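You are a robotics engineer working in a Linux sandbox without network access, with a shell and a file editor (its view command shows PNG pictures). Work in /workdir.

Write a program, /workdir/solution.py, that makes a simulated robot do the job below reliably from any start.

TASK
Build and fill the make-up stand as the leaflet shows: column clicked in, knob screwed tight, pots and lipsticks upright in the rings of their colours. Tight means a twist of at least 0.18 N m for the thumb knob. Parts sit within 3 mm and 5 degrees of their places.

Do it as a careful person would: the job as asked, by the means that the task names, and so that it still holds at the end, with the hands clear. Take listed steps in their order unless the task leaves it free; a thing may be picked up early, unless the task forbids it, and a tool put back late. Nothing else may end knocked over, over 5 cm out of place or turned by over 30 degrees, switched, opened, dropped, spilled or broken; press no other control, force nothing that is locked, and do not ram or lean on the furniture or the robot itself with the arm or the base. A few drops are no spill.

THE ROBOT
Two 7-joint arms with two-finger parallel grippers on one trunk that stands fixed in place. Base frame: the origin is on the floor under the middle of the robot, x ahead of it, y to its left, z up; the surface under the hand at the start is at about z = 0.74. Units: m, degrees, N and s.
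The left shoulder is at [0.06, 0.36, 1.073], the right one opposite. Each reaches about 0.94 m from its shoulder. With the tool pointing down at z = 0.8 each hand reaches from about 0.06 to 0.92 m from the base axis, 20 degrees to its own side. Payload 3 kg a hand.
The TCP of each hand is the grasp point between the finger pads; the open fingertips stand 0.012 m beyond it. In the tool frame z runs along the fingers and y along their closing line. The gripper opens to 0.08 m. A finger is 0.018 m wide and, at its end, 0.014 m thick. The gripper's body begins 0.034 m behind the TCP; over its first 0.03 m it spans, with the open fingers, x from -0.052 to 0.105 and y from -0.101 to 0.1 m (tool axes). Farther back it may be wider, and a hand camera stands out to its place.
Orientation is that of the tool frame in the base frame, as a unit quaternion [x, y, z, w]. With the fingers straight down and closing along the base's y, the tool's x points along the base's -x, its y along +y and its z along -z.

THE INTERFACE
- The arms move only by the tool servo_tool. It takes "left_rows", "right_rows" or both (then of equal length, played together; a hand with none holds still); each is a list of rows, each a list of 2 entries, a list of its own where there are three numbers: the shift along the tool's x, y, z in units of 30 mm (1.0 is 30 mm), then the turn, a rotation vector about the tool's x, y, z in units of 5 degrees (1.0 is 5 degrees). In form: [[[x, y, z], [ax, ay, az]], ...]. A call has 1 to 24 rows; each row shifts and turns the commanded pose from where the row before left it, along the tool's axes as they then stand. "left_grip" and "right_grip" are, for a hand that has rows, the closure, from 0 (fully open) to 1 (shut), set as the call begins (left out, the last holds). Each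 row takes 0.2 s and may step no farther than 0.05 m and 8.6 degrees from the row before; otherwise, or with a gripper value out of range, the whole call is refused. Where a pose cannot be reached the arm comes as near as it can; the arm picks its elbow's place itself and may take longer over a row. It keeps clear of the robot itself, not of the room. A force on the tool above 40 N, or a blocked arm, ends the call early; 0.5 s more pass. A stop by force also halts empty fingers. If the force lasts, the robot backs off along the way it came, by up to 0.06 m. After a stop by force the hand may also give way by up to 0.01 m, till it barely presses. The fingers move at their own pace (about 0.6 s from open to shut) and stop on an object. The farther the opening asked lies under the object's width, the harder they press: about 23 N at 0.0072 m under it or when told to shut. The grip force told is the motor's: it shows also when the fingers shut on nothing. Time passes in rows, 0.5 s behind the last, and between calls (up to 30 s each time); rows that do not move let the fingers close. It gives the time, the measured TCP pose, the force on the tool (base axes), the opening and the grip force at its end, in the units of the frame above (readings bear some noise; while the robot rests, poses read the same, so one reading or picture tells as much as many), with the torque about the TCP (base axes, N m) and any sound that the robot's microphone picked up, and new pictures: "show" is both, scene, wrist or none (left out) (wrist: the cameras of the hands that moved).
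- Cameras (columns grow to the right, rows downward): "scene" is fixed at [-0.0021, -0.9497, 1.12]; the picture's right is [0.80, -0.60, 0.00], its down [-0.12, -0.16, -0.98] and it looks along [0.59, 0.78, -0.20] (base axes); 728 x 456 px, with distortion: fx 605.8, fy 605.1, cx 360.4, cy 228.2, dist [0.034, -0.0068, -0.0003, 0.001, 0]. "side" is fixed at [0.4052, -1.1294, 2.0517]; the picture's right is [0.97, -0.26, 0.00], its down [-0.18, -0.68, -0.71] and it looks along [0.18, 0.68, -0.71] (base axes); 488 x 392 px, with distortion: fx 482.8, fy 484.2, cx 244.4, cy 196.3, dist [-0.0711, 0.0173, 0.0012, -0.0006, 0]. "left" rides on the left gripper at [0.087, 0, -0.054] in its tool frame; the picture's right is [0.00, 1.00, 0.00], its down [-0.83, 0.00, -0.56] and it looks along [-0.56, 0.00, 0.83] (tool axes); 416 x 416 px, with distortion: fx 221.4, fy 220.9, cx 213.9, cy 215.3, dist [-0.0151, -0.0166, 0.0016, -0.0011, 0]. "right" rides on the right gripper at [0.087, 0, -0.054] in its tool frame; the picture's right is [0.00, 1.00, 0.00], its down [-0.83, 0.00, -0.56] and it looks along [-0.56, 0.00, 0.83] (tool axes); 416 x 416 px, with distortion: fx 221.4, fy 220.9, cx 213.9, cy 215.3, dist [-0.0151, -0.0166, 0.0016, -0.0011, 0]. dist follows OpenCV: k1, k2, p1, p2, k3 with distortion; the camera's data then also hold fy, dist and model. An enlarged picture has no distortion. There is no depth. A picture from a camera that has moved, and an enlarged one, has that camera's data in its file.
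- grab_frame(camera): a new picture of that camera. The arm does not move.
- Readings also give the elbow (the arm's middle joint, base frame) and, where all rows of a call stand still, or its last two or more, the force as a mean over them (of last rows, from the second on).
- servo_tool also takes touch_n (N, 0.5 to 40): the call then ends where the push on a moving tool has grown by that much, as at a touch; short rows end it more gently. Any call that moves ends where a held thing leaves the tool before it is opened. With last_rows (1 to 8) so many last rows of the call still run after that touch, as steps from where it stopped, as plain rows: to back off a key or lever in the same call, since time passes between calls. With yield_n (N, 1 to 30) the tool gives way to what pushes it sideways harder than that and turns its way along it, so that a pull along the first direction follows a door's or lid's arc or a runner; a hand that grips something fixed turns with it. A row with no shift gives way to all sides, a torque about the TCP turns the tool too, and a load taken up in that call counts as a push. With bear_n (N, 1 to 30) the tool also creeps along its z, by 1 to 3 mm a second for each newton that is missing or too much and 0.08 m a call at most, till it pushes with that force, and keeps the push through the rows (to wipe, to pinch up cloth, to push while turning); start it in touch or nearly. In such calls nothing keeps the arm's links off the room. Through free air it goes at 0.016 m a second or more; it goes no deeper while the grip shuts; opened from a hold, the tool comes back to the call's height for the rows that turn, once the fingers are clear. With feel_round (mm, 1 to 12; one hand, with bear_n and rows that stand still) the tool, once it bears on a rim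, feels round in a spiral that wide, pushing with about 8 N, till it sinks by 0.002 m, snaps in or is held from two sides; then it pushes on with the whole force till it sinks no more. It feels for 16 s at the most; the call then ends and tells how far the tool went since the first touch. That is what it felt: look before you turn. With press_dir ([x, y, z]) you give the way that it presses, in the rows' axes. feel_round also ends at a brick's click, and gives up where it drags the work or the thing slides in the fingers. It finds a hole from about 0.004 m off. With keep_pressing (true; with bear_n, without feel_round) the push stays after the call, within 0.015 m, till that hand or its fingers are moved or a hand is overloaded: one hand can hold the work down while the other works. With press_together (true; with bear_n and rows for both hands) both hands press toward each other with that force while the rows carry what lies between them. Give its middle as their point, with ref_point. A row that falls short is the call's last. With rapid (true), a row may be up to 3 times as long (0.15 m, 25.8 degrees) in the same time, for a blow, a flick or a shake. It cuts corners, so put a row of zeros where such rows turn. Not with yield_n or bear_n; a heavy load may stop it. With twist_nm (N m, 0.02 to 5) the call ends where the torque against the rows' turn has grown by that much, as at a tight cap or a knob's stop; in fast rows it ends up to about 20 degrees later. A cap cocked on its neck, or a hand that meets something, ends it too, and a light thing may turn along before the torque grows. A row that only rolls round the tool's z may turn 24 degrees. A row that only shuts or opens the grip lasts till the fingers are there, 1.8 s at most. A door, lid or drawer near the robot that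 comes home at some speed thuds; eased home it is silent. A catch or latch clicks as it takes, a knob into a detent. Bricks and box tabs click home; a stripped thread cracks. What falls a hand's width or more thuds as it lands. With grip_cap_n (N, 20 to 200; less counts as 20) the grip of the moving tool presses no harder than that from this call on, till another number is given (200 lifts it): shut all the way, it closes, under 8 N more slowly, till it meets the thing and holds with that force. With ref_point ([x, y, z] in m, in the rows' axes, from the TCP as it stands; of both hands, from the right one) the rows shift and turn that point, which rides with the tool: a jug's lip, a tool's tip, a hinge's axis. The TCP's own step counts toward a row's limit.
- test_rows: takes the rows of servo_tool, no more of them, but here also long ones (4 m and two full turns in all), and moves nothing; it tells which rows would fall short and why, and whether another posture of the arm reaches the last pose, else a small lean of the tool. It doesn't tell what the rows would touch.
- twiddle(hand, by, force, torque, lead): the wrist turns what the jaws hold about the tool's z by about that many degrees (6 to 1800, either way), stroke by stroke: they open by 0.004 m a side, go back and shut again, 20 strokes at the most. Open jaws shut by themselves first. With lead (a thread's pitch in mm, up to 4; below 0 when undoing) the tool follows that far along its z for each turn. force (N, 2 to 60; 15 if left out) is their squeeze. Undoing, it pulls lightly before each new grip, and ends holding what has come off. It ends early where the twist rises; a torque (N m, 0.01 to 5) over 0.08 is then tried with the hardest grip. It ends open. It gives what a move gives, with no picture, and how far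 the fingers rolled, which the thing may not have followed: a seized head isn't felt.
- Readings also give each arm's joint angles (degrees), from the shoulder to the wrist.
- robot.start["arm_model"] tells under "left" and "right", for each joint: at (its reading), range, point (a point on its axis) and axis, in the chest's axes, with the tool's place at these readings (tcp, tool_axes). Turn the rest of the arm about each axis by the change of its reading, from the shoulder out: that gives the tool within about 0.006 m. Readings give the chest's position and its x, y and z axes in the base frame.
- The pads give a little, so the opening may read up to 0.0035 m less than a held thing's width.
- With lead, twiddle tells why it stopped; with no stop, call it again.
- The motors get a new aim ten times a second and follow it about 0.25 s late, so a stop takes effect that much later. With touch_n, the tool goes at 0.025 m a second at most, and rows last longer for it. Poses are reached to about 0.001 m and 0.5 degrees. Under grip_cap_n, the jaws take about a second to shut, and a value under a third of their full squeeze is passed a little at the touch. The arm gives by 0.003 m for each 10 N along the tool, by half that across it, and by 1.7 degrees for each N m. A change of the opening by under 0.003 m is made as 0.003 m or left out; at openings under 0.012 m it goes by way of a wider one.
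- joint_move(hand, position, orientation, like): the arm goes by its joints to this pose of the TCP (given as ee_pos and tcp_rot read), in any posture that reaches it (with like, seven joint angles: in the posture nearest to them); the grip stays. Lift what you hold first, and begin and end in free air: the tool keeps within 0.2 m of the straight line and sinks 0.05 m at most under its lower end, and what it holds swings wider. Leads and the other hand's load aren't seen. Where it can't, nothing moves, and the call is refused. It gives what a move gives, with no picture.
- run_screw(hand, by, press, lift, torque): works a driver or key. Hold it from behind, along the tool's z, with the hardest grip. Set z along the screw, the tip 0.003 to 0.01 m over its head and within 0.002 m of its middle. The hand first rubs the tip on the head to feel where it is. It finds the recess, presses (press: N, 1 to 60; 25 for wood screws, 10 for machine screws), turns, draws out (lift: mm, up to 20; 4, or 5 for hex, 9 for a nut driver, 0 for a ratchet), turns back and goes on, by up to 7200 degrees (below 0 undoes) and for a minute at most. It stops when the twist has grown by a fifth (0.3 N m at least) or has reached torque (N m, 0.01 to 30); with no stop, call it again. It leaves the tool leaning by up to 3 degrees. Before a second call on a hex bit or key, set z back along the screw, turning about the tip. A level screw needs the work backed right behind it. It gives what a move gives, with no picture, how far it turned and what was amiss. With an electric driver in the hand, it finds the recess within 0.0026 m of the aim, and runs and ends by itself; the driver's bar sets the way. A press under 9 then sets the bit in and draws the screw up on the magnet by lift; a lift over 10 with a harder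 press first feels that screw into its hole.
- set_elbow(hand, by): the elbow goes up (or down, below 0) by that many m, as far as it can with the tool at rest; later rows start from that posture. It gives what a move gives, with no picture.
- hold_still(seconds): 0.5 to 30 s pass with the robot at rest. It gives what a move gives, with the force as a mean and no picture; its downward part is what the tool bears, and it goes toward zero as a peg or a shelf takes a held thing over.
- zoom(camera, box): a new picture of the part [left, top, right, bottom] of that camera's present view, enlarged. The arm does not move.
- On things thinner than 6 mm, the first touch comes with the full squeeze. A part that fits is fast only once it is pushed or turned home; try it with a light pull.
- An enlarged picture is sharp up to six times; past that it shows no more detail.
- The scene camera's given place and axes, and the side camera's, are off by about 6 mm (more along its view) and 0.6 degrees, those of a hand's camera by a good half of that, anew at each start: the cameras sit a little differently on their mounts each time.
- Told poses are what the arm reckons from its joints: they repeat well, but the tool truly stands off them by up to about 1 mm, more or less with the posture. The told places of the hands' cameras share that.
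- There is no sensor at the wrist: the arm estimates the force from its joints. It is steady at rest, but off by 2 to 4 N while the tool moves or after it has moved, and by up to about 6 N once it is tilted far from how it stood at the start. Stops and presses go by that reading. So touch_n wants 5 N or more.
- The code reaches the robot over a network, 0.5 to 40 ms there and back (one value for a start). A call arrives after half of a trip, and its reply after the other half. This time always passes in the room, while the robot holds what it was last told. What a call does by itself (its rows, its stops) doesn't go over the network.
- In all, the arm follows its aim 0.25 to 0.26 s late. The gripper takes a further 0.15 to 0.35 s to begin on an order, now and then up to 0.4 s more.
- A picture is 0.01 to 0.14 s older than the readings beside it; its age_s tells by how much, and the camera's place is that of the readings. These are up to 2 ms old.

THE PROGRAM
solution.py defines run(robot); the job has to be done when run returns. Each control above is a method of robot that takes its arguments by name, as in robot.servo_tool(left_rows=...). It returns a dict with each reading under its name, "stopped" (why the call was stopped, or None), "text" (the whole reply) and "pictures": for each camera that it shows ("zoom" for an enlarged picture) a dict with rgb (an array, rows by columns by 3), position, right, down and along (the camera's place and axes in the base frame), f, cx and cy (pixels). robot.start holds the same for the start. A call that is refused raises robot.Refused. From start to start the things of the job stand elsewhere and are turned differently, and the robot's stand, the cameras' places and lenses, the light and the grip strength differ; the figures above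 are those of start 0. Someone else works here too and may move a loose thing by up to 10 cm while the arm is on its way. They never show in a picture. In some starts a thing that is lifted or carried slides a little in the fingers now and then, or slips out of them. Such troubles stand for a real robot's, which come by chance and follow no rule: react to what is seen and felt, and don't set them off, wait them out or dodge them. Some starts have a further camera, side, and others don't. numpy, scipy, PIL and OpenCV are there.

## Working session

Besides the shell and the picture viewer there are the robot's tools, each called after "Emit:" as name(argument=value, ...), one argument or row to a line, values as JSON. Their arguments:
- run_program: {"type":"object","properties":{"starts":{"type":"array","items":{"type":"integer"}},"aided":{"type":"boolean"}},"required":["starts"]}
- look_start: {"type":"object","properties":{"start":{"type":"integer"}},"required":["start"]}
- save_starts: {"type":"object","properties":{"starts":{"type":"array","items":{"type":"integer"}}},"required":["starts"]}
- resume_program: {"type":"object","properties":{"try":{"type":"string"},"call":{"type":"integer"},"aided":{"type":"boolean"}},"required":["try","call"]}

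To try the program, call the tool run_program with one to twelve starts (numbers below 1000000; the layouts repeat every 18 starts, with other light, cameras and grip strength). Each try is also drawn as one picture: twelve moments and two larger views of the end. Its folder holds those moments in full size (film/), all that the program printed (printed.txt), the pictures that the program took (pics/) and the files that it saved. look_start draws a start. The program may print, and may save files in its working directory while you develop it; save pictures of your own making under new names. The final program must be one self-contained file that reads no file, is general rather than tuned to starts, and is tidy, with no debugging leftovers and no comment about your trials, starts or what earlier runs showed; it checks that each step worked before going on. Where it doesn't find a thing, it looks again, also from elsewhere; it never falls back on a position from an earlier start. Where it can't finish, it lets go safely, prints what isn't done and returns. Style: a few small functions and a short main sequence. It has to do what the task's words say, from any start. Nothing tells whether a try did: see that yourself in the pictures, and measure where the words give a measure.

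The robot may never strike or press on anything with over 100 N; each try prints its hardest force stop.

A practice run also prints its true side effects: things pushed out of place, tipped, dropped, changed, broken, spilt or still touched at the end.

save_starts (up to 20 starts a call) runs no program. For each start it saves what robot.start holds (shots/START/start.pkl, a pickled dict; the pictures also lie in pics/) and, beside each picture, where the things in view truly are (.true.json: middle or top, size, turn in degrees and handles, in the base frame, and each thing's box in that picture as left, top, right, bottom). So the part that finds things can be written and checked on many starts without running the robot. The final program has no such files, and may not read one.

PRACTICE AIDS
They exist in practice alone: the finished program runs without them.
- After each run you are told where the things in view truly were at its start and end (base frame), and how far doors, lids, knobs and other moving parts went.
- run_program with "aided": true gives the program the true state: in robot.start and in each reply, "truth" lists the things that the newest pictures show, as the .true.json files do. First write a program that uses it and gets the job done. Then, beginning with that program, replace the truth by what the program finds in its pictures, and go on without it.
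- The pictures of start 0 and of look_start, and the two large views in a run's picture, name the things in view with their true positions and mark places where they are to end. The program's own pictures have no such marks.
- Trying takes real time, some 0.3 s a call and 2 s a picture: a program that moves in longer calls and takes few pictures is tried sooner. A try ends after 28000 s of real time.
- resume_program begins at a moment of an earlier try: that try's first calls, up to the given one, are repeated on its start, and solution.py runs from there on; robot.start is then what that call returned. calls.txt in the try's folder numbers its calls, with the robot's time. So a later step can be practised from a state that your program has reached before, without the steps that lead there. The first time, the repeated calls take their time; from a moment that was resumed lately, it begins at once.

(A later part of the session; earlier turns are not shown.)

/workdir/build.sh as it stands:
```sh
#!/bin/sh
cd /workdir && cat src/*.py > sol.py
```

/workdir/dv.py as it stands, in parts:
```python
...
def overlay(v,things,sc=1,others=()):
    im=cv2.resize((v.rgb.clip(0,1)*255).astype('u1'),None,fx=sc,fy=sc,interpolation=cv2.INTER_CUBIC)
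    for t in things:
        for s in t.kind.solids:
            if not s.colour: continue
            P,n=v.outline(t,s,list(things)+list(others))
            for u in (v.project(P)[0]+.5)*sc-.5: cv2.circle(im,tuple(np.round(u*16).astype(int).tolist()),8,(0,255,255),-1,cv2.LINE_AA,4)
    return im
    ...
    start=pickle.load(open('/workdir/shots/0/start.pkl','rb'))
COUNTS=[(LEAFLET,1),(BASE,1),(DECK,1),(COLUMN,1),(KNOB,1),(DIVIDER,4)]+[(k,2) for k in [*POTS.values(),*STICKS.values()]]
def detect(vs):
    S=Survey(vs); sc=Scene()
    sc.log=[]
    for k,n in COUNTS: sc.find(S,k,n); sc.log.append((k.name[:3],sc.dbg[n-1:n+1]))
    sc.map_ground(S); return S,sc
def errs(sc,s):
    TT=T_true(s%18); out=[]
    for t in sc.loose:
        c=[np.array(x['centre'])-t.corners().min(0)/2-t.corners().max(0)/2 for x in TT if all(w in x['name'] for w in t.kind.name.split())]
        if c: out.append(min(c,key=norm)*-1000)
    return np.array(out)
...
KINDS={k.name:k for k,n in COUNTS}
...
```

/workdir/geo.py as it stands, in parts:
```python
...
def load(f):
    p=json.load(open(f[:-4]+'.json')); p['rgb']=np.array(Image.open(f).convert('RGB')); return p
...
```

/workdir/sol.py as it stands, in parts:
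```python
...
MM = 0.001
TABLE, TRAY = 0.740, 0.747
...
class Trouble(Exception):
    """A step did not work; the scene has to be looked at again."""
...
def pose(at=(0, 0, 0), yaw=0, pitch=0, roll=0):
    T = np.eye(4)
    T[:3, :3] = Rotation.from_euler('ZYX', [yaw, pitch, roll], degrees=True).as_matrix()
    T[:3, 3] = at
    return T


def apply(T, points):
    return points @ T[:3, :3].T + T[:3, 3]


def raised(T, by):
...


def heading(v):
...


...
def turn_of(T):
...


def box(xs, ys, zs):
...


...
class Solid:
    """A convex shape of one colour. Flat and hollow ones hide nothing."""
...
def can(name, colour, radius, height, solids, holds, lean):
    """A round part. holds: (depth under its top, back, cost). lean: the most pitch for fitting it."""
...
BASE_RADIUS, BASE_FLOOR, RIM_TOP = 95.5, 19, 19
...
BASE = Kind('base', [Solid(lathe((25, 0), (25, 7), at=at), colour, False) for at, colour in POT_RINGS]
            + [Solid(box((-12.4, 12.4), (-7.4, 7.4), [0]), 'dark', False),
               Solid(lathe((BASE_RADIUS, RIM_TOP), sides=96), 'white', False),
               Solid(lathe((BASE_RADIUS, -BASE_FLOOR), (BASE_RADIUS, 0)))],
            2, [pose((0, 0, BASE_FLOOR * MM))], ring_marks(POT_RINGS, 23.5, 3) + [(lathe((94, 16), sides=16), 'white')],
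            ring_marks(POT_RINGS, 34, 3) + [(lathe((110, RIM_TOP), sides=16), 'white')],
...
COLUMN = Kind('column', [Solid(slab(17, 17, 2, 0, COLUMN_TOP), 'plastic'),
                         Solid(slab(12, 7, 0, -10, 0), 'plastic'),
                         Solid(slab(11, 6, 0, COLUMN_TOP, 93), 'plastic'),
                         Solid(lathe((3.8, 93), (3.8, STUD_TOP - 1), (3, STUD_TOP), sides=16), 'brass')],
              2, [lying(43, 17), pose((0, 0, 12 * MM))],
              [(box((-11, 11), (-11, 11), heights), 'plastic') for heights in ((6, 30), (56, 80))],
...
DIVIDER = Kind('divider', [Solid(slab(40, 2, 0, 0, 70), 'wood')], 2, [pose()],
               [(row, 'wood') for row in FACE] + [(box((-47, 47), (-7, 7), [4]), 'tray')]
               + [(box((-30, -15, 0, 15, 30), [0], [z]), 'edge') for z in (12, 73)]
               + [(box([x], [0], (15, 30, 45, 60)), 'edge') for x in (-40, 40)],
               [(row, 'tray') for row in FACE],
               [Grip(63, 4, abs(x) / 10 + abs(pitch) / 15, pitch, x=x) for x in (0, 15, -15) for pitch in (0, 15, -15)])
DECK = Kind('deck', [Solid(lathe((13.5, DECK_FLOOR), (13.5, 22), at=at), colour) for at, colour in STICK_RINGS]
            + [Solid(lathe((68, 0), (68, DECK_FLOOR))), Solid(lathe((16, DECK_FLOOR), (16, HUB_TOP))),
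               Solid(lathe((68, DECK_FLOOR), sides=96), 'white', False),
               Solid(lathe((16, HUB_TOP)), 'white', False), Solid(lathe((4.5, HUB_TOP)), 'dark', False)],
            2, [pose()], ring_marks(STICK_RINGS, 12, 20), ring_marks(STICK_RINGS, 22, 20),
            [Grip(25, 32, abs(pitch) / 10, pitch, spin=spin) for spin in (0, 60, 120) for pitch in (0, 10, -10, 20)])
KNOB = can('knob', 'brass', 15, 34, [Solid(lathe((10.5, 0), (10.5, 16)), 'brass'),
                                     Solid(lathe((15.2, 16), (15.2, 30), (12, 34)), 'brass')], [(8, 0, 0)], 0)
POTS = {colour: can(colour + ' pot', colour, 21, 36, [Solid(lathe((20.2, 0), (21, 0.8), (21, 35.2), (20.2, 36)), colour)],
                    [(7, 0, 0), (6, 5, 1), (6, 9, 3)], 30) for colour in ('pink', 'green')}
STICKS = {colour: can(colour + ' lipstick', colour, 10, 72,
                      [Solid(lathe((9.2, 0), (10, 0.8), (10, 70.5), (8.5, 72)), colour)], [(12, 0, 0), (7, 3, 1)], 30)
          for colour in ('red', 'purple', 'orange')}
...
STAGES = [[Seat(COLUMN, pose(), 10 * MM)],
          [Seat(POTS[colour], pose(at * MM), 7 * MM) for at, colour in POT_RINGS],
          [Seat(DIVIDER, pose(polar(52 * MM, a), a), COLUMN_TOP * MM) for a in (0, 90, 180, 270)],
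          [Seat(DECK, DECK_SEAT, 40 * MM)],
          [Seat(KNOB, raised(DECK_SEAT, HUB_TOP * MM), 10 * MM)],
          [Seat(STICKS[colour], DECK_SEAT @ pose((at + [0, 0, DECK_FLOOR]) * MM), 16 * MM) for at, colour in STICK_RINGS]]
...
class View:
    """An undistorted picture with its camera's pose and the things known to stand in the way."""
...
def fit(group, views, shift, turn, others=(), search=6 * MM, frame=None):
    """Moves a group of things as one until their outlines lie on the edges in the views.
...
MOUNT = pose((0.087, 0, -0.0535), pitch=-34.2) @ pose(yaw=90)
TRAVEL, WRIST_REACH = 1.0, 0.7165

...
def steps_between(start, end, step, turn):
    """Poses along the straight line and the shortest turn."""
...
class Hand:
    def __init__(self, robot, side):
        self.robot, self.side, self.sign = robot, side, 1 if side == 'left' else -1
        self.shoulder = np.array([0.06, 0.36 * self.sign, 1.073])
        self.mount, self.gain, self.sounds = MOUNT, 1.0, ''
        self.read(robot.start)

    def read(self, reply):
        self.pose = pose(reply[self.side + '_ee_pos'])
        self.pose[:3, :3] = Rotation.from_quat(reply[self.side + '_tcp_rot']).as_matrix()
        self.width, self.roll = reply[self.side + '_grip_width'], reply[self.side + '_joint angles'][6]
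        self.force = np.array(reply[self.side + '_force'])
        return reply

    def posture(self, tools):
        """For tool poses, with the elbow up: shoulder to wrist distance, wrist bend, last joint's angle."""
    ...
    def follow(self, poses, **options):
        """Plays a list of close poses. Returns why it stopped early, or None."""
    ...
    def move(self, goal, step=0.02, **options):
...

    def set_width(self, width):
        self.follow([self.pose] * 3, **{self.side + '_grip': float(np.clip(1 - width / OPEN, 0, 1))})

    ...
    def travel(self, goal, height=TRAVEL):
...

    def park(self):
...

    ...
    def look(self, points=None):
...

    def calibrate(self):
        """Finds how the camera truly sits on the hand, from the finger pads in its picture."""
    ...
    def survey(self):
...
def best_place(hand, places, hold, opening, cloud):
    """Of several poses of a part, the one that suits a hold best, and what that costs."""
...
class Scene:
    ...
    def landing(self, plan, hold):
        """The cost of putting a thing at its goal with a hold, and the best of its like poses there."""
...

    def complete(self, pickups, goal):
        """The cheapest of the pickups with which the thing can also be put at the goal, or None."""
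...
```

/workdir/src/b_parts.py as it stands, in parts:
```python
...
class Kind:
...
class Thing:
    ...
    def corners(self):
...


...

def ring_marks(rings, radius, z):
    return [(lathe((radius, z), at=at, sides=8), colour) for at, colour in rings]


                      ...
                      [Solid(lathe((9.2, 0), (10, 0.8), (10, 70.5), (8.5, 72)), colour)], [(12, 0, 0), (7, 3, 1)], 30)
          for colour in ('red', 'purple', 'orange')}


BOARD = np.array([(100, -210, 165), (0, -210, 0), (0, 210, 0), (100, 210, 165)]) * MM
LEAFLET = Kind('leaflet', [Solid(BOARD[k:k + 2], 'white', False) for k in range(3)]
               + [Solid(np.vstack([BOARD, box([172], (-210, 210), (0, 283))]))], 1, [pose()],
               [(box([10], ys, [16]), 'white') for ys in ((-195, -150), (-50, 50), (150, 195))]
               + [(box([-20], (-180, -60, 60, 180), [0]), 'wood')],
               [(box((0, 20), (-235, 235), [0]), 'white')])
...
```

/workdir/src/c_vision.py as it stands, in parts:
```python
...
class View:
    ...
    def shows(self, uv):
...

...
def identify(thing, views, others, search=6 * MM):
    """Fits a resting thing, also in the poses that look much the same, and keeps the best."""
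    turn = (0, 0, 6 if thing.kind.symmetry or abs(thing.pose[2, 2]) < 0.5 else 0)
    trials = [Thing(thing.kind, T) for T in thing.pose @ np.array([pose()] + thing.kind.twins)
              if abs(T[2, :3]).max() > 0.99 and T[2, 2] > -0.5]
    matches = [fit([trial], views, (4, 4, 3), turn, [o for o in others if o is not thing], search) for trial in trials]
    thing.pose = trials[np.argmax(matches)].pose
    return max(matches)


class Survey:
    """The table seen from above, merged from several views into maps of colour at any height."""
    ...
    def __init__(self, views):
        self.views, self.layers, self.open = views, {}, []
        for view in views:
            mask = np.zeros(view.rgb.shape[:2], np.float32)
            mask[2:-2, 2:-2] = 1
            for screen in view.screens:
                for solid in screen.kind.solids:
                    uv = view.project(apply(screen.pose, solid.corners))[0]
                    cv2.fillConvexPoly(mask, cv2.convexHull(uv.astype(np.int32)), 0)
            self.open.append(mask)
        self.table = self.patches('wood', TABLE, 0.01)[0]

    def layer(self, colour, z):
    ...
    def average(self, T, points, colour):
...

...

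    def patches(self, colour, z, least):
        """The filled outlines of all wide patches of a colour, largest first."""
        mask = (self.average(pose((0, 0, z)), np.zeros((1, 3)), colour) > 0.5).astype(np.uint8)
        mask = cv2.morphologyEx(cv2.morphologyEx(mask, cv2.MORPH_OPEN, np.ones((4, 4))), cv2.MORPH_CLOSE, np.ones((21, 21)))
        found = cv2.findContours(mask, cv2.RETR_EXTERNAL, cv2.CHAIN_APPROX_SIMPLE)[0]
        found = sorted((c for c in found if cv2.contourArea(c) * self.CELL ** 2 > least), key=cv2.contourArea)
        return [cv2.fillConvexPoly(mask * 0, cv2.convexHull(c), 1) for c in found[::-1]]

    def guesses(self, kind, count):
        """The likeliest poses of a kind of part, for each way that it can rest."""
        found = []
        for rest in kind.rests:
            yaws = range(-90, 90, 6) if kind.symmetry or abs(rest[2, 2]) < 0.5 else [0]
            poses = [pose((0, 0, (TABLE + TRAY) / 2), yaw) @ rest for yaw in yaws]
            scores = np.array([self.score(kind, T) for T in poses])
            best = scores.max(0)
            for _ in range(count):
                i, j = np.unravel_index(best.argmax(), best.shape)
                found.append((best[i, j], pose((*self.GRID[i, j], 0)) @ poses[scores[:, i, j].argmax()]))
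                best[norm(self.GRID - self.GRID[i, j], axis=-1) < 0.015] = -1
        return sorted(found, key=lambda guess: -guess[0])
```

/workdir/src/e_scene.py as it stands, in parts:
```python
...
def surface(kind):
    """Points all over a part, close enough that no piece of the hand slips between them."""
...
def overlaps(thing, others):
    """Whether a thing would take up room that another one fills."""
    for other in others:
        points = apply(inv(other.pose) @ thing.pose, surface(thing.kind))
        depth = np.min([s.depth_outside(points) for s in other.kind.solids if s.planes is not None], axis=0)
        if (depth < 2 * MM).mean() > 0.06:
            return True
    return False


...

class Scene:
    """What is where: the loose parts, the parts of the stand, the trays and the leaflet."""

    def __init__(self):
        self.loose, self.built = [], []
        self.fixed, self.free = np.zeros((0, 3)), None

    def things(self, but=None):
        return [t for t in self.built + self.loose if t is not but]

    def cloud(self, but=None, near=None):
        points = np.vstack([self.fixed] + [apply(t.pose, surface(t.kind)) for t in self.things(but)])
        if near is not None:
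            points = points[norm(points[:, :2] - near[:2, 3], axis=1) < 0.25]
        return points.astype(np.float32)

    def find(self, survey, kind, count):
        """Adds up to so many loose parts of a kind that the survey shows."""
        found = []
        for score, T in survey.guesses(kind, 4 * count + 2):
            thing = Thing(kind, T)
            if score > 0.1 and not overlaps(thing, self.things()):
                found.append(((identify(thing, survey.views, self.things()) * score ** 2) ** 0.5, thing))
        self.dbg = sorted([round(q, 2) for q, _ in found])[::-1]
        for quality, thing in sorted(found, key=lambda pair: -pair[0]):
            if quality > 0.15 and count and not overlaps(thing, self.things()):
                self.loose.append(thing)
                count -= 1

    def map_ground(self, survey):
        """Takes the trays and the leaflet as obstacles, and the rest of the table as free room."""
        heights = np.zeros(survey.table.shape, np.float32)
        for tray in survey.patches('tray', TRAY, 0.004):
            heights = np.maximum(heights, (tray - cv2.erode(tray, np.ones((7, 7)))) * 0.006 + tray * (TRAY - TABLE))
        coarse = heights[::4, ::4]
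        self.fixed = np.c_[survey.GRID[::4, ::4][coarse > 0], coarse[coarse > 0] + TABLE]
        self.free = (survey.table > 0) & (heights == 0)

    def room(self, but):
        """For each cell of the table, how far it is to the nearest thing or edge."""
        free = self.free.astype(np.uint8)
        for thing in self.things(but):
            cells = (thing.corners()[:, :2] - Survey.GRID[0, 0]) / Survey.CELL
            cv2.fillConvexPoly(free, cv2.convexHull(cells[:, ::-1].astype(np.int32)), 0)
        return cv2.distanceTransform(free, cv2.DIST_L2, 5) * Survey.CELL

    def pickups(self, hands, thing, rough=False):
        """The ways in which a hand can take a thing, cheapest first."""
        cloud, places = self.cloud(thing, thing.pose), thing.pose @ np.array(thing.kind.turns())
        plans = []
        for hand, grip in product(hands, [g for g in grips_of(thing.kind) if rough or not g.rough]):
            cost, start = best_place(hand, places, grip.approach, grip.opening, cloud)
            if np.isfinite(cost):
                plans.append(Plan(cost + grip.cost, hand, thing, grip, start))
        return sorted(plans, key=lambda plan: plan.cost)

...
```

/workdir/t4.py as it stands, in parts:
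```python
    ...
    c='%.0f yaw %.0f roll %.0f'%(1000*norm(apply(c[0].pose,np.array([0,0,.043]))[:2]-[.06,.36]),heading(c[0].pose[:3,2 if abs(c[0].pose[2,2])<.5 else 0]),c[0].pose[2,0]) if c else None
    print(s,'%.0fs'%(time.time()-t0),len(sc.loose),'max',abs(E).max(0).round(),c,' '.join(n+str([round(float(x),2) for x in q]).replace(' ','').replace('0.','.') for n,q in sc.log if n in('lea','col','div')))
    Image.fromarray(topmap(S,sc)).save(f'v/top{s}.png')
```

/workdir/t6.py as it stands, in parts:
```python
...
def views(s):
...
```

View /workdir/v/a.png

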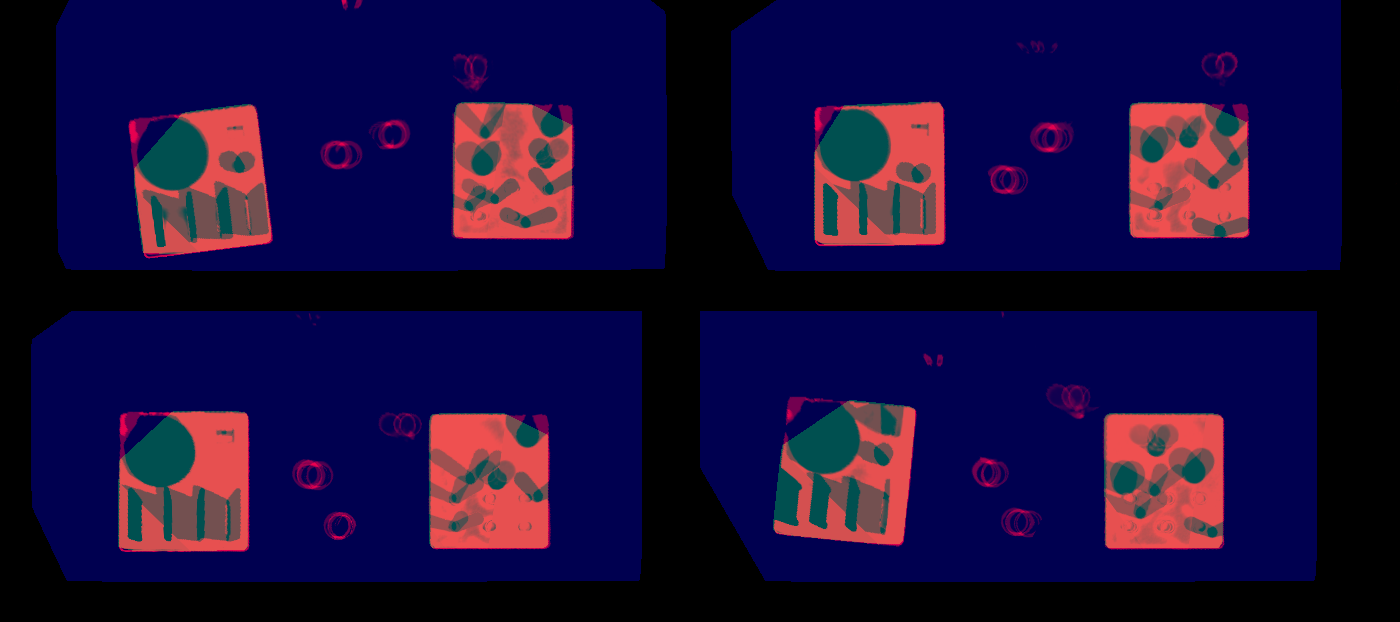

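```bash
cd /workdir && python3 - <<'E'
p='src/b_parts.py'; s=open(p).read()
s=s.replace('''def ring_marks(''','''def tray(x, y):
    def border(inset, z, count):
        along = np.linspace(-1, 1, count)
        return np.vstack([box(along * (x - inset - 8), (inset - y, y - inset), [z]),
                          box((inset - x, x - inset), along * (y - inset - 8), [z])])
    return Kind('tray', [Solid(border(0, 9, 24), 'tray', False), Solid(border(4, 13, 24), None, False)], 2, [pose()],
                [(border(6, 7, 6), 'tray')], [(border(-6, 7, 6), 'tray')])


def ring_marks(''')
s=s.replace("BOARD = np.array","TRAYS = [tray(141, 130), tray(134.5, 118)]\n\nBOARD = np.array")
s=s.replace("for colour in ('red', 'purple', 'orange')}\n\n","for colour in ('red', 'purple', 'orange')}\n\n")
open(p,'w').write(s)

p='src/c_vision.py'; s=open(p).read()
a=s.index("    def patches("); b=s.index("    def guesses(")
s=s[:a]+s[b:]
s=s.replace("""        self.table = self.patches('wood', TABLE, 0.01)[0]
""","""        wood = (self.average(pose((0, 0, TABLE)), np.zeros((1, 3)), 'wood') > 0.5).astype(np.uint8)
        patches = cv2.findContours(cv2.morphologyEx(wood, cv2.MORPH_OPEN, np.ones((4, 4))),
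                                   cv2.RETR_EXTERNAL, cv2.CHAIN_APPROX_SIMPLE)[0]
        self.table = cv2.fillConvexPoly(wood * 0, cv2.convexHull(max(patches, key=cv2.contourArea)), 1)
""")
s=s.replace("(4, 4, 3), turn","(4, 4, 1), turn")
open(p,'w').write(s)

p='src/e_scene.py'; s=open(p).read()
a=s.index("class Scene"); b=s.index("    def pickups")
s=s[:a]+'''class Scene:
    """What is where: the loose things, and the parts of the stand from the base on."""

    def __init__(self):
        self.loose, self.built, self.table = [], [], None

    def things(self, but=None):
        return [t for t in self.built + self.loose if t is not but]

    def cloud(self, but=None, near=None):
        points = np.vstack([apply(t.pose, surface(t.kind)) for t in self.things(but)]).astype(np.float32)
        return points if near is None else points[norm(points[:, :2] - near[:2, 3], axis=1) < 0.25]

    def floor(self, thing):
        """The height of the table or tray under a thing."""
        for other in self.loose:
            if other.kind in TRAYS and thing.kind not in TRAYS:
                inside = abs(apply(inv(other.pose), thing.corners().mean(0))) < other.kind.solids[0].corners.max(0)
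                if inside[:2].all():
                    return TRAY
        return TABLE

    def find(self, survey, kind, count):
        """Adds up to so many loose things of a kind that the survey shows."""
        found = []
        for score, T in survey.guesses(kind, 4 * count + 2):
            thing = Thing(kind, T)
            thing.pose = raised(T, self.floor(thing) - (TABLE + TRAY) / 2)
            if score > 0.1 and not overlaps(thing, self.things()):
                found.append((score * identify(thing, survey.views, self.things()) ** 0.5, thing))
        self.dbg = sorted([round(q, 2) for q, _ in found])[::-1]
        for quality, thing in sorted(found, key=lambda pair: -pair[0]):
            if quality > 0.12 and count and not overlaps(thing, self.things()):
                self.loose.append(thing)
                count -= 1

    def room(self, but):
        """For each cell of the table, how far it is to the nearest thing or edge."""
        free = self.table.copy()
        for thing in self.things(but):
            cells = (thing.corners()[:, :2] - Survey.GRID[0, 0]) / Survey.CELL
            cv2.fillConvexPoly(free, cv2.convexHull(cells[:, ::-1].astype(np.int32)), 0)
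        return cv2.distanceTransform(free, cv2.DIST_L2, 5) * Survey.CELL

'''+s[b:]
s=s.replace("""    for other in others:
        points = apply(inv(other.pose) @ thing.pose, surface(thing.kind))""","""    for other in [o for o in others if o.kind not in TRAYS]:
        points = apply(inv(other.pose) @ thing.pose, surface(thing.kind))""")
open(p,'w').write(s)
p='dv.py'; s=open(p).read()
s=s.replace("COUNTS=[(LEAFLET,1)","COUNTS=[(TRAYS[0],1),(TRAYS[1],1),(LEAFLET,1)").replace("sc.map_ground(S);","sc.table=S.table;")
a=s.index("KINDS=")
s=s[:a]+'''KINDS=[k for k,n in COUNTS]
def save(sc,f): pickle.dump(([(KINDS.index(t.kind),t.pose) for t in sc.loose],sc.table),open(f,'wb'))
def loadscene(s):
    sc=Scene(); L,sc.table=pickle.load(open(f'/workdir/v/scene{s}.pkl','rb')); sc.loose=[Thing(KINDS[n],T) for n,T in L]; return sc
'''
s=s.replace("if all(w in x['name']","if t.kind.name not in ('tray','leaflet') and all(w in x['name']")
open(p,'w').write(s)
E
./build.sh; sed -i "s/('lea','col','div')/('tra','col','div')/" t4.py; sh all4.sh t4.py;  sh all4.sh t9.py | cut -d'|' -f1,2
```

```text
0 9s 21 max [ 8. 17.  1.] 803 yaw -78 roll 0 tra[.69,.44] tra[.79,.45] col[.4,.23] div[.64,.53]
1 9s 21 max [2. 2. 2.] 867 yaw 83 roll -1 tra[.69,.44] tra[.78,.4] col[.45,.39] div[.67,.44]
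2 9s 21 max [1. 3. 1.] 811 yaw 92 roll -0 tra[.67,.43] tra[.87,.48] col[.39,.24] div[.65,.51]
3 8s 21 max [2. 2. 2.] 874 yaw -83 roll -1 tra[.75,.47] tra[.79,.48] col[.43,.4] div[.74,.5]
4 9s 21 max [3. 1. 1.] 843 yaw 68 roll -1 tra[.81,.47] tra[.76,.51] col[.43,.39] div[.73,.51]
5 10s 21 max [3. 2. 1.] 850 yaw -174 roll -1 tra[.73,.47] tra[.74,.46] col[.44,.39] div[.72,.7]
6 10s 21 max [3. 2. 2.] 888 yaw -144 roll -1 tra[.71,.47] tra[.8,.42] col[.41,.39] div[.72,.54]
7 10s 21 max [3. 1. 2.] 868 yaw -134 roll -0 tra[.57,.5] tra[.79,.49] col[.45,.4] div[.65,.45]
8 10s 21 max [2. 3. 2.] 869 yaw -165 roll -1 tra[.75,.45] tra[.87,.47] col[.4,.21] div[.64,.42]
9 8s 21 max [2. 1. 1.] 878 yaw -75 roll -1 tra[.76,.46] tra[.74,.5] col[.45,.42] div[.74,.69]
10 9s 21 max [4. 4. 3.] 849 yaw 59 roll -1 tra[.71,.44] tra[.84,.5] col[.48,.38] div[.69,.44]
11 8s 21 max [2. 2. 1.] 801 yaw -10 roll -1 tra[.75,.47] tra[.78,.53] col[.46,.4] div[.68,.48]
12 11s 21 max [3. 3. 2.] 825 yaw -3 roll -1 tra[.63,.45] tra[.84,.5] col[.48,.39] div[.66,.51]
13 9s 21 max [2. 2. 1.] 857 yaw -76 roll -1 tra[.66,.44] tra[.82,.41] col[.45,.42] div[.71,.53]
14 12s 21 max [2. 3. 1.] 786 yaw -5 roll 0 tra[.58,.47] tra[.84,.49] col[.37,.26] div[.69,.52]
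15 9s 21 max [3. 2. 1.] 842 yaw 24 roll -1 tra[.72,.4] tra[.75,.48] col[.39,.38] div[.66,.62]
16 9s 21 max [3. 1. 1.] 803 yaw -29 roll -1 tra[.66,.43] tra[.7,.42] col[.47,.43] div[.69,.51]
17 8s 21 max [ 4. 21.  3.] 822 yaw 91 roll -1 tra[.72,.45] tra[.8,.45] col[.44,.43] div[.66,.51]
0 3s Rl1.6/t50 | r6.6/t30 
1 2s R- | r2.9/t0 r2.9/t0 r2.9/t0 R- 
2 3s Rl1.6/t65 | r2.9/t0 r2.9/t0 r8.9/t30 Rr7.8/t38 
3 2s R- | r2.9/t0 r2.9/t0 r3.1/t0 Rr10.6/t38 
4 4s Rl9.0/t35 | r9.1/t30 
5 2s l3.7/t40 | r3.2/t0 
6 2s Rl12.7/t25 | r3.0/t30 
7 2s Rl9.9/t25 | r3.1/t30 
8 2s Rl3.7/t40 | r15.1/t30 
9 6s R- | l6.3/t0 
10 2s Rl5.8/t35 | r2.9/t0 r2.9/t0 r3.7/t30 Rr12.9/t38 
11 4s Rl0.5/t20 | r2.9/t0 r7.3/t15 r9.3/t30 Rr9.8/t38 
12 2s Rl0.9/t20 | r2.9/t0 l3.0/t30 r3.2/t0 Rr9.9/t38 
13 2s Rl10.6/t35 | r2.9/t0 r2.9/t0 r3.0/t30 Rr8.3/t45 
14 7s Rl1.6/t50 | l8.1/t30 
15 2s Rl1.1/t35 | r2.9/t0 r3.4/t30 r3.6/t0 Rr12.4/t38 
16 2s Rl0.7/t20 | r3.0/t30 
17 2s Rl5.4/t25 | r2.9/t0 r3.0/t30 r3.2/t0 Rr9.7/t38 
```

```bash
cd /workdir && python3 - <<'E'
p='src/d_hand.py'; s=open(p).read()
s=s.replace("""        self.mount, self.gain, self.sounds = MOUNT, 1.0, ''
""","""        self.mount, self.gain, self.sounds = MOUNT, 1.0, ''
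        self.load, self.hold = None, None          # what the hand holds, and the tool's pose in it
""")
s=s.replace("""        return reply

    def posture""","""        if self.load:
            self.load.pose = self.pose @ inv(self.hold)
        return reply

    def posture""")
s=s.replace('''    def set_width(''','''    def settle(self, goal):
        """Goes to a near pose as exactly as the arm can."""
        for _ in range(3):
            if self.move(goal, 0.01):
                raise Trouble(f'the {self.side} hand met something')
            if norm(self.pose[:3, 3] - goal[:3, 3]) < 0.3 * MM:
                break

    def lower(self, goal, beyond=4 * MM, force=7):
        """Goes down to the goal and a little beyond, until it touches. Returns the height left."""
        if self.pose[2, 3] < goal[2, 3] + 6 * MM or not self.move(raised(goal, 5 * MM), 4 * MM, touch_n=force):
            self.move(raised(goal, -beyond), 1.2 * MM, touch_n=force)
        return self.pose[2, 3] - goal[2, 3]

    def lift(self, by=HOVER):
        self.follow(steps_between(self.pose, raised(self.pose, by / 4), 5 * MM, 5)
                    + steps_between(raised(self.pose, by / 4), raised(self.pose, by), 0.015, 5))

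    def set_width(''')
s=s.replace("TRAVEL, WRIST_REACH = 1.0, 0.7165","HOVER, TRAVEL, WRIST_REACH = 0.08, 1.0, 0.7165")
open(p,'w').write(s)
E
cat > src/f_job.py <<'E'
# ---------------------------------------------------------------- the job

class Job:
    def __init__(self, robot):
        self.robot, self.scene = robot, Scene()
        self.hands = [Hand(robot, 'left'), Hand(robot, 'right')]
        self.open = [seat for stage in STAGES for seat in stage]
        for hand in self.hands:
            hand.calibrate()

    def use(self, hand):
        for other in self.hands:
            if other is not hand:
                other.park()
        return hand

    def survey(self):
        """Looks over the whole table and finds all that is not built in yet."""
        survey = Survey([view for hand in self.hands for view in self.use(hand).survey()])
        scene = self.scene
        scene.loose, scene.table = [], survey.table
        for kind in [*TRAYS, LEAFLET] + [BASE] * (not scene.built):
            scene.find(survey, kind, 1)
        if not scene.built:
            scene.built = [t for t in scene.loose if t.kind is BASE]
            scene.loose = [t for t in scene.loose if t.kind is not BASE]
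        for kind in (DECK, COLUMN, KNOB, DIVIDER, *POTS.values(), *STICKS.values()):
            scene.find(survey, kind, sum(seat.kind is kind for seat in self.open))

    def measure(self, hand, group):
        """Measures resting things from where the hand is."""
        view = hand.look(np.vstack([t.corners() for t in group]))
        thing = group[0]
        turn = 4 if thing.kind.symmetry or abs(thing.pose[2, 2]) < 0.5 else 0
        if fit(group, [view], (4, 4, 1), (0, 0, turn), self.scene.things()) < 0.4:
            raise Trouble(f'the {thing.kind.name} is not where it was')

    def measure_stand(self, hand):
        built = self.scene.built
        marks = [t for t in built if t.kind is DECK] or [t for t in built if t.kind in (BASE, COLUMN)]
        before = marks[0].pose
        self.measure(hand, marks)
        for thing in built:
            if thing not in marks:
                thing.pose = marks[0].pose @ inv(before) @ thing.pose

    def measure_load(self, hand, first=False):
        """Measures how the held part sits between the fingers."""
        load = hand.load
        view = hand.look(load.corners())
        trials = [Thing(load.kind, load.pose @ pose(yaw=a)) for a in ((0, 90) if first and load.kind is COLUMN else [0])]
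        matches = [fit([t], [view], (2, 0.3, 2), (0.5, 2, 0.5), self.scene.things(load), frame=hand.pose) for t in trials]
        if max(matches) < 0.4:
            raise Trouble(f'the {load.kind.name} has slipped')
        load.pose = trials[np.argmax(matches)].pose
        hand.hold = inv(load.pose) @ hand.pose

    def grasp(self, plan):
        hand, thing, grip = self.use(plan.hand), plan.thing, plan.grip
        turn = inv(thing.pose) @ plan.start
        hand.set_width(grip.opening)
        hand.travel(raised(plan.start @ grip.approach, HOVER))
        self.measure(hand, [thing])
        tool = thing.pose @ turn @ grip.approach
        hand.move(raised(tool, HOVER * 0.75))
        if hand.lower(tool, 0) > 2.5 * MM:
            raise Trouble(f'something is in the way to the {thing.kind.name}')
        hand.set_width(0)
        if abs(hand.width - grip.width + 1 * MM) > 2.5 * MM:
            raise Trouble(f'the fingers missed the {thing.kind.name}')
        return turn

    def take(self, plan):
        """Picks a part up. Returns the turn of it, among its like poses, in which it can be put at its goal."""
        self.grasp(plan)
        hand = plan.hand
        hand.load, hand.hold = plan.thing, plan.grip.hold
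        hand.lift()
        self.measure_load(hand, first=True)
        cost, end = self.scene.landing(plan, hand.hold)
        if not np.isfinite(cost):
            raise Trouble(f'the {plan.thing.kind.name} sits badly in the hand')
        return inv(plan.goal) @ end

    def release(self, hand):
        hand.load = None
        hand.set_width(hand.width + 12 * MM)
        hand.lift()

    def draw_base(self):
        """Slides the base by its rim to where both hands can work on it."""
        scene, base = self.scene, self.scene.built[0]
        room = scene.room(base)
        spots = Survey.GRID[room > BASE_RADIUS * MM + 0.012]
        far = np.max([norm(spots - hand.shoulder[:2], axis=1) for hand in self.hands], axis=0)
        yaw = heading(base.pose[:3, 0])
        goal = pose((*spots[far.argmin()], base.pose[2, 3]), yaw + np.clip(yaw % 90, 25, 65) - yaw % 90)
        if norm(goal - base.pose) < 0.02:
            return
        cloud = scene.cloud(base)
        for plan in scene.pickups(self.hands, base):
            end = goal @ inv(base.pose) @ plan.start
            if best_place(plan.hand, end[None], plan.grip.hold, plan.grip.opening, cloud)[0] < 6:
                turn = self.grasp(plan)
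                hand = plan.hand
                hand.load, hand.hold = base, inv(base.pose) @ hand.pose
                if hand.move(goal @ hand.hold, 6 * MM):
                    raise Trouble('the base did not slide')
                self.release(hand)
                return self.measure_stand(hand)

    def restage(self, thing, seat):
        """Brings a part to a free spot from which it can be taken in the way its seat needs."""
        scene = self.scene
        pickups = scene.pickups(self.hands, thing, rough=True)
        reach = np.ptp(thing.corners(), axis=0).max() / 2
        room = scene.room(thing)[::12, ::12]
        spots = Survey.GRID[::12, ::12][room > reach + 0.015]
        away = np.min([abs(norm(spots - hand.shoulder[:2], axis=1) - 0.62) for hand in self.hands], axis=0)
        order = np.argsort(away + 0.2 * norm(spots - thing.pose[:2, 3], axis=1) - np.minimum(room[room > reach + 0.015], 0.09))
        rest = thing.kind.rests[0]
        yaws = range(0, 360, 30) if abs(rest[2, 2]) < 0.5 else [0]
        plans, start = [], thing.pose
        for spot, yaw in product(spots[order[:40]], yaws):
            thing.pose = goal = pose((*spot, TABLE), yaw) @ rest
            onward = scene.complete(scene.pickups(self.hands, thing), scene.built[0].pose @ seat.pose)
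            thing.pose = start
            for like in [goal] + [goal @ pose(yaw=90)] * (thing.kind is COLUMN) if onward else []:
                plan = scene.complete(pickups, like)
                if plan:
                    plans.append((plan.cost + onward.cost, plan))
            if len(plans) >= 6:
                break
        if not plans:
            raise Trouble(f'the {thing.kind.name} is out of reach')
        plan = min(plans, key=lambda pair: pair[0])[1]
        hand = plan.hand
        tool = plan.goal @ self.take(plan) @ hand.hold
        hand.travel(raised(tool, 0.03))
        hand.lower(tool)
        self.release(hand)

    def insert(self, plan, seat):
        turn, hand, scene = self.take(plan), plan.hand, self.scene

        def tool(height=0.0):
            return raised(scene.built[0].pose @ seat.pose @ turn, height) @ hand.hold

        hand.travel(tool(seat.depth + 0.03) @ pose((-0.08 * (seat.kind is DECK), 0, 0)))
        self.measure_stand(hand)
        hand.settle(tool(seat.depth + 8 * MM))
        self.measure_load(hand)
        if seat.kind is not DECK:
            self.measure_stand(hand)
        hand.settle(tool(seat.depth + 2 * MM))
        if seat.kind is KNOB:
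            hand.lower(tool(seat.depth))
            self.screw(hand)
        else:
            left = hand.lower(tool())
            if seat.kind is COLUMN and left < 7 * MM:
                left = hand.lower(tool(), 12 * MM, 28)
            if left > 1.5 * MM:
                raise Trouble(f'the {seat.kind.name} does not go in')
        self.release(hand)
        plan.thing.pose = scene.built[0].pose @ seat.pose
        scene.loose.remove(plan.thing)
        scene.built.append(plan.thing)
        self.open.remove(seat)

    def screw(self, hand):
        for _ in range(4):
            reply = hand.read(self.robot.twiddle(hand=hand.side, by=1440, force=20, torque=0.25, lead=1.25))
            if reply['stopped']:
                break

    def fill(self, stage):
        """Fits the parts of one step of the leaflet, the easiest first."""
        scene = self.scene
        while seats := [seat for seat in stage if seat in self.open]:
            parts = [t for t in scene.loose if any(t.kind is seat.kind for seat in seats)]
            if not parts:
                raise Trouble(f'the {seats[0].kind.name} is not to be seen')
            plans = [(plan, seat) for thing in parts for pickups in [scene.pickups(self.hands, thing)]
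                     for seat in seats if seat.kind is thing.kind
                     if (plan := scene.complete(pickups, scene.built[0].pose @ seat.pose))]
            if plans:
                self.insert(*min(plans, key=lambda pair: pair[0].cost))
            else:
                self.restage(parts[0], next(seat for seat in seats if seat.kind is parts[0].kind))


def run(robot):
    job = Job(robot)
    job.survey()
    job.draw_base()
    for stage in STAGES:
        job.fill(stage)
    for hand in job.hands:
        hand.park()
E
./build.sh
cat > hook.py <<'E'
# dev instrumentation: logs calls and fits to log.txt, overlays to fit_NNN.png, state to state_NNN.pkl
import sys,pickle,traceback,time,re,numpy as np,cv2
import sol
from sol import *
from dv import overlay,KINDS
from PIL import Image
LOG=open('log.txt','w',buffering=1); N=[0]; JOB=[None]
def log(*a): print('[%d]'%N[0],*a,file=LOG)
def f1(v,k=1): return '('+' '.join('%.1f'%x for x in np.ravel(v)*k)+')'
class Spy:
    def __init__(s,r): s.r=r; s.start=r.start; s.Refused=r.Refused
    def __getattr__(s,n):
        def call(**k):
            N[0]+=1; rep=getattr(s.r,n)(**k)
            if n in('zoom','grab_frame','test_rows'): return rep
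            h=k.get('hand') or ('left' if 'left_rows' in k else 'right')
            o={a:b for a,b in k.items() if 'rows' not in a}
            extra=[l for l in rep['text'].split('\n') if not re.match(r'(left|right)_|time|chest',l) and l.strip()]
            if o or rep['stopped'] or extra: log('  ',n[:5],h[0],o,f1(rep[h+'_ee_pos'],1000),'F',f1(rep[h+'_force']),'w%.1f'%(1000*rep[h+'_grip_width']),'t%.0f'%rep['time'],rep['stopped'] or '',' '.join(extra)[:400])
            return rep
        return call
_fit=sol.fit
def fitlog(group,views,*a,**k):
    b=group[0].pose.copy(); m=_fit(group,views,*a,**k)
    if len(views)==1 and group[0].kind.name!='pads':
        F=k.get('frame'); F=pose(b[:3,3]) if F is None else F; D=inv(F)@group[0].pose@inv(b)@F
        log('fit',group[0].kind.name,'m%.2f'%m,'d',f1(D[:3,3],1000),f1(turn_of(D)),'at',f1(group[0].pose[:3,3],1000))
        Image.fromarray(overlay(views[0],group,1,[o for o in (a[2] if len(a)>2 else []) if o not in group])).save('fit_%03d_%s.jpg'%(N[0],group[0].kind.name.split()[-1]),quality=88)
        v=views[0]; pickle.dump(dict(rgb=(v.rgb*200).clip(0,255).astype('u1'),camera=v.camera,f=v.f,middle=v.middle,before=b,after=[(KINDS.index(t.kind),t.pose) for t in group],others=[(KINDS.index(t.kind),t.pose) for t in (a[2] if len(a)>2 else []) if t not in group],tool=v.screens[0].pose,width=[h.width for h in JOB[0].hands]),open('fit_%03d_%s.pkl'%(N[0],group[0].kind.name.split()[-1]),'wb'))
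    return m
sol.fit=fitlog
def dump(job):
    ts=lambda L:[(KINDS.index(t.kind),t.pose) for t in L]; seats=[s for st in STAGES for s in st]
    pickle.dump(dict(loose=ts(job.scene.loose),built=ts(job.scene.built),table=job.scene.table,open=[seats.index(s) for s in job.open],hands=[(h.mount,h.gain) for h in job.hands]),open('state_%03d.pkl'%N[0],'wb'))
def load(robot,f):
    d=pickle.load(open(f,'rb')); job=Job.__new__(Job); seats=[s for st in STAGES for s in st]
    c=Hand.calibrate; Hand.calibrate=lambda s:None; job.__init__(robot); Hand.calibrate=c
    job.scene.loose,job.scene.built=([Thing(KINDS[k],T) for k,T in d[n]] for n in('loose','built')); job.scene.table=d['table']; job.open=[seats[i] for i in d['open']]
    for h,(m,g) in zip(job.hands,d['hands']): h.mount,h.gain=m,g
    N[0]=int(f[-7:-4]); return job
def wrap(cls,name,before=None,after=None):
    f=getattr(cls,name)
    def g(s,*a,**k):
        if before: before(s,*a,**k)
        r=f(s,*a,**k)
        if after: after(s,r,*a,**k)
        return r
    setattr(cls,name,g)
def pd(p):
    T=p.start@p.grip.approach
    return '%s %s cost %.1f tilt %.0f dir %.0f cam %.0f reach %.3f at %s'%(p.thing.kind.name,p.hand.side,p.cost,np.degrees(np.arccos(min(1,-T[2,2]))),heading(T[:3,2]),heading(T[:3,0]),p.hand.posture(T)[0],f1(T[:3,3],1000))
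wrap(Job,'__init__',lambda s,r:JOB.__setitem__(0,s))
wrap(Job,'grasp',lambda s,p,*a,**k:(log('GRASP',pd(p)),dump(s)))
wrap(Hand,'lower',None,lambda s,r,*a,**k:log('lower left %.1f'%(1000*r),'err',f1(s.pose[:2,3]-a[0][:2,3],1000)))
wrap(Hand,'settle',None,lambda s,r,g:log('settle',f1(s.pose[:3,3]-g[:3,3],1000),f1(turn_of(inv(g)@s.pose))))
def keep(s,vs):
    V=[]
    for v in vs: w=View.__new__(View); w.__dict__.update(v.__dict__); w.maps={}; V.append(w)
    pickle.dump(V,open('views_%03d.pkl'%N[0],'wb'))
wrap(Survey,'__init__',keep)
wrap(Trouble,'__init__',lambda s,*a:log('TROUBLE',*a))
E
cat > solution.py <<'E'
import sys; sys.path.insert(0,'/workdir')
import hook, sol
def run(robot):
    sol.run(hook.Spy(robot))
E
python3 -c "import ast;ast.parse(open('sol.py').read())"
```

```text
(no output)
```

Emit:
run_program(
  starts=[23],
)

```text
start 23: the program crashed; ended at 208 s after 128 calls; force stops 0; side effects: stand pot1 is still touched; picture: runs/011_start23/film.png
truly, at the start (base frame, m): stand base middle [0.71, 0.037, 0.759], turned -48.0 degrees; pink balm pot middle [0.816, -0.195, 0.765], turned -20.0 degrees; green balm pot middle [0.904, -0.259, 0.758], turned -1.0 degrees; pink balm pot middle [0.819, -0.342, 0.765], turned -146.0 degrees; green balm pot middle [0.578, -0.249, 0.758], turned 153.0 degrees; bamboo divider middle [0.662, 0.437, 0.782], turned 0.0 degrees; bamboo divider middle [0.662, 0.379, 0.782], turned 0.0 degrees; bamboo divider middle [0.662, 0.321, 0.782], turned 0.0 degrees; bamboo divider middle [0.662, 0.263, 0.782], turned 0.0 degrees; upper deck middle [0.798, 0.398, 0.762], turned -90.0 degrees; red-cased lipstick middle [0.645, -0.227, 0.783], turned -41.0 degrees; purple-cased lipstick middle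 [0.66, -0.297, 0.783], turned 10.0 degrees; orange-cased lipstick middle [0.815, -0.286, 0.783], turned -27.0 degrees; red-cased lipstick middle [0.765, -0.264, 0.783], turned 145.0 degrees; purple-cased lipstick middle [0.627, -0.365, 0.783], turned 139.0 degrees; orange-cased lipstick middle [0.76, -0.306, 0.783], turned 69.0 degrees
truly, at the end (base frame, m): stand base middle [0.646, 0.0, 0.759], turned -48.0 degrees; pink balm pot middle [0.702, -0.003, 0.776], turned -82.0 degrees; green balm pot middle [0.643, -0.059, 0.782], turned 101.0 degrees; pink balm pot middle [0.819, -0.342, 0.765], turned -146.0 degrees; green balm pot middle [0.649, 0.056, 0.776], turned -75.0 degrees; bamboo divider middle [0.662, 0.437, 0.782], turned 0.0 degrees; bamboo divider middle [0.662, 0.379, 0.782], turned 0.0 degrees; bamboo divider middle [0.662, 0.321, 0.782], turned 0.0 degrees; bamboo divider middle [0.662, 0.263, 0.782], turned 0.0 degrees; upper deck middle [0.798, 0.398, 0.762], turned -90.0 degrees; red-cased lipstick middle [0.645, -0.227, 0.783], turned -41.0 degrees; purple-cased lipstick middle [0.66, -0.297, 0.783], turned 10.0 degrees; orange-cased lipstick middle [0.815, -0.286, 0.783], turned -27.0 degrees; red-cased lipstick middle [0.765, -0.264, 0.783], turned 145.0 degrees; purple-cased lipstick middle [0.627, -0.365, 0.783], turned 139.0 degrees; orange-cased lipstick middle [0.76, -0.306, 0.783], turned 69.0 degrees
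Traceback (most recent call last):
  File "solution.py", line 4, in run
    sol.run(hook.Spy(robot))
    ~~~~~~~^^^^^^^^^^^^^^^^^
  File "/workdir/sol.py", line 973, in run
    job.fill(stage)
    ~~~~~~~~^^^^^^^
  File "/workdir/sol.py", line 963, in fill
    self.insert(*min(plans, key=lambda pair: pair[0].cost))
    ~~~~~~~~~~~^^^^^^^^^^^^^^^^^^^^^^^^^^^^^^^^^^^^^^^^^^^^
  File "/workdir/sol.py", line 939, in insert
    raise Trouble(f'the {seat.kind.name} does not go in')
sol.Trouble: the green pot does not go in
```

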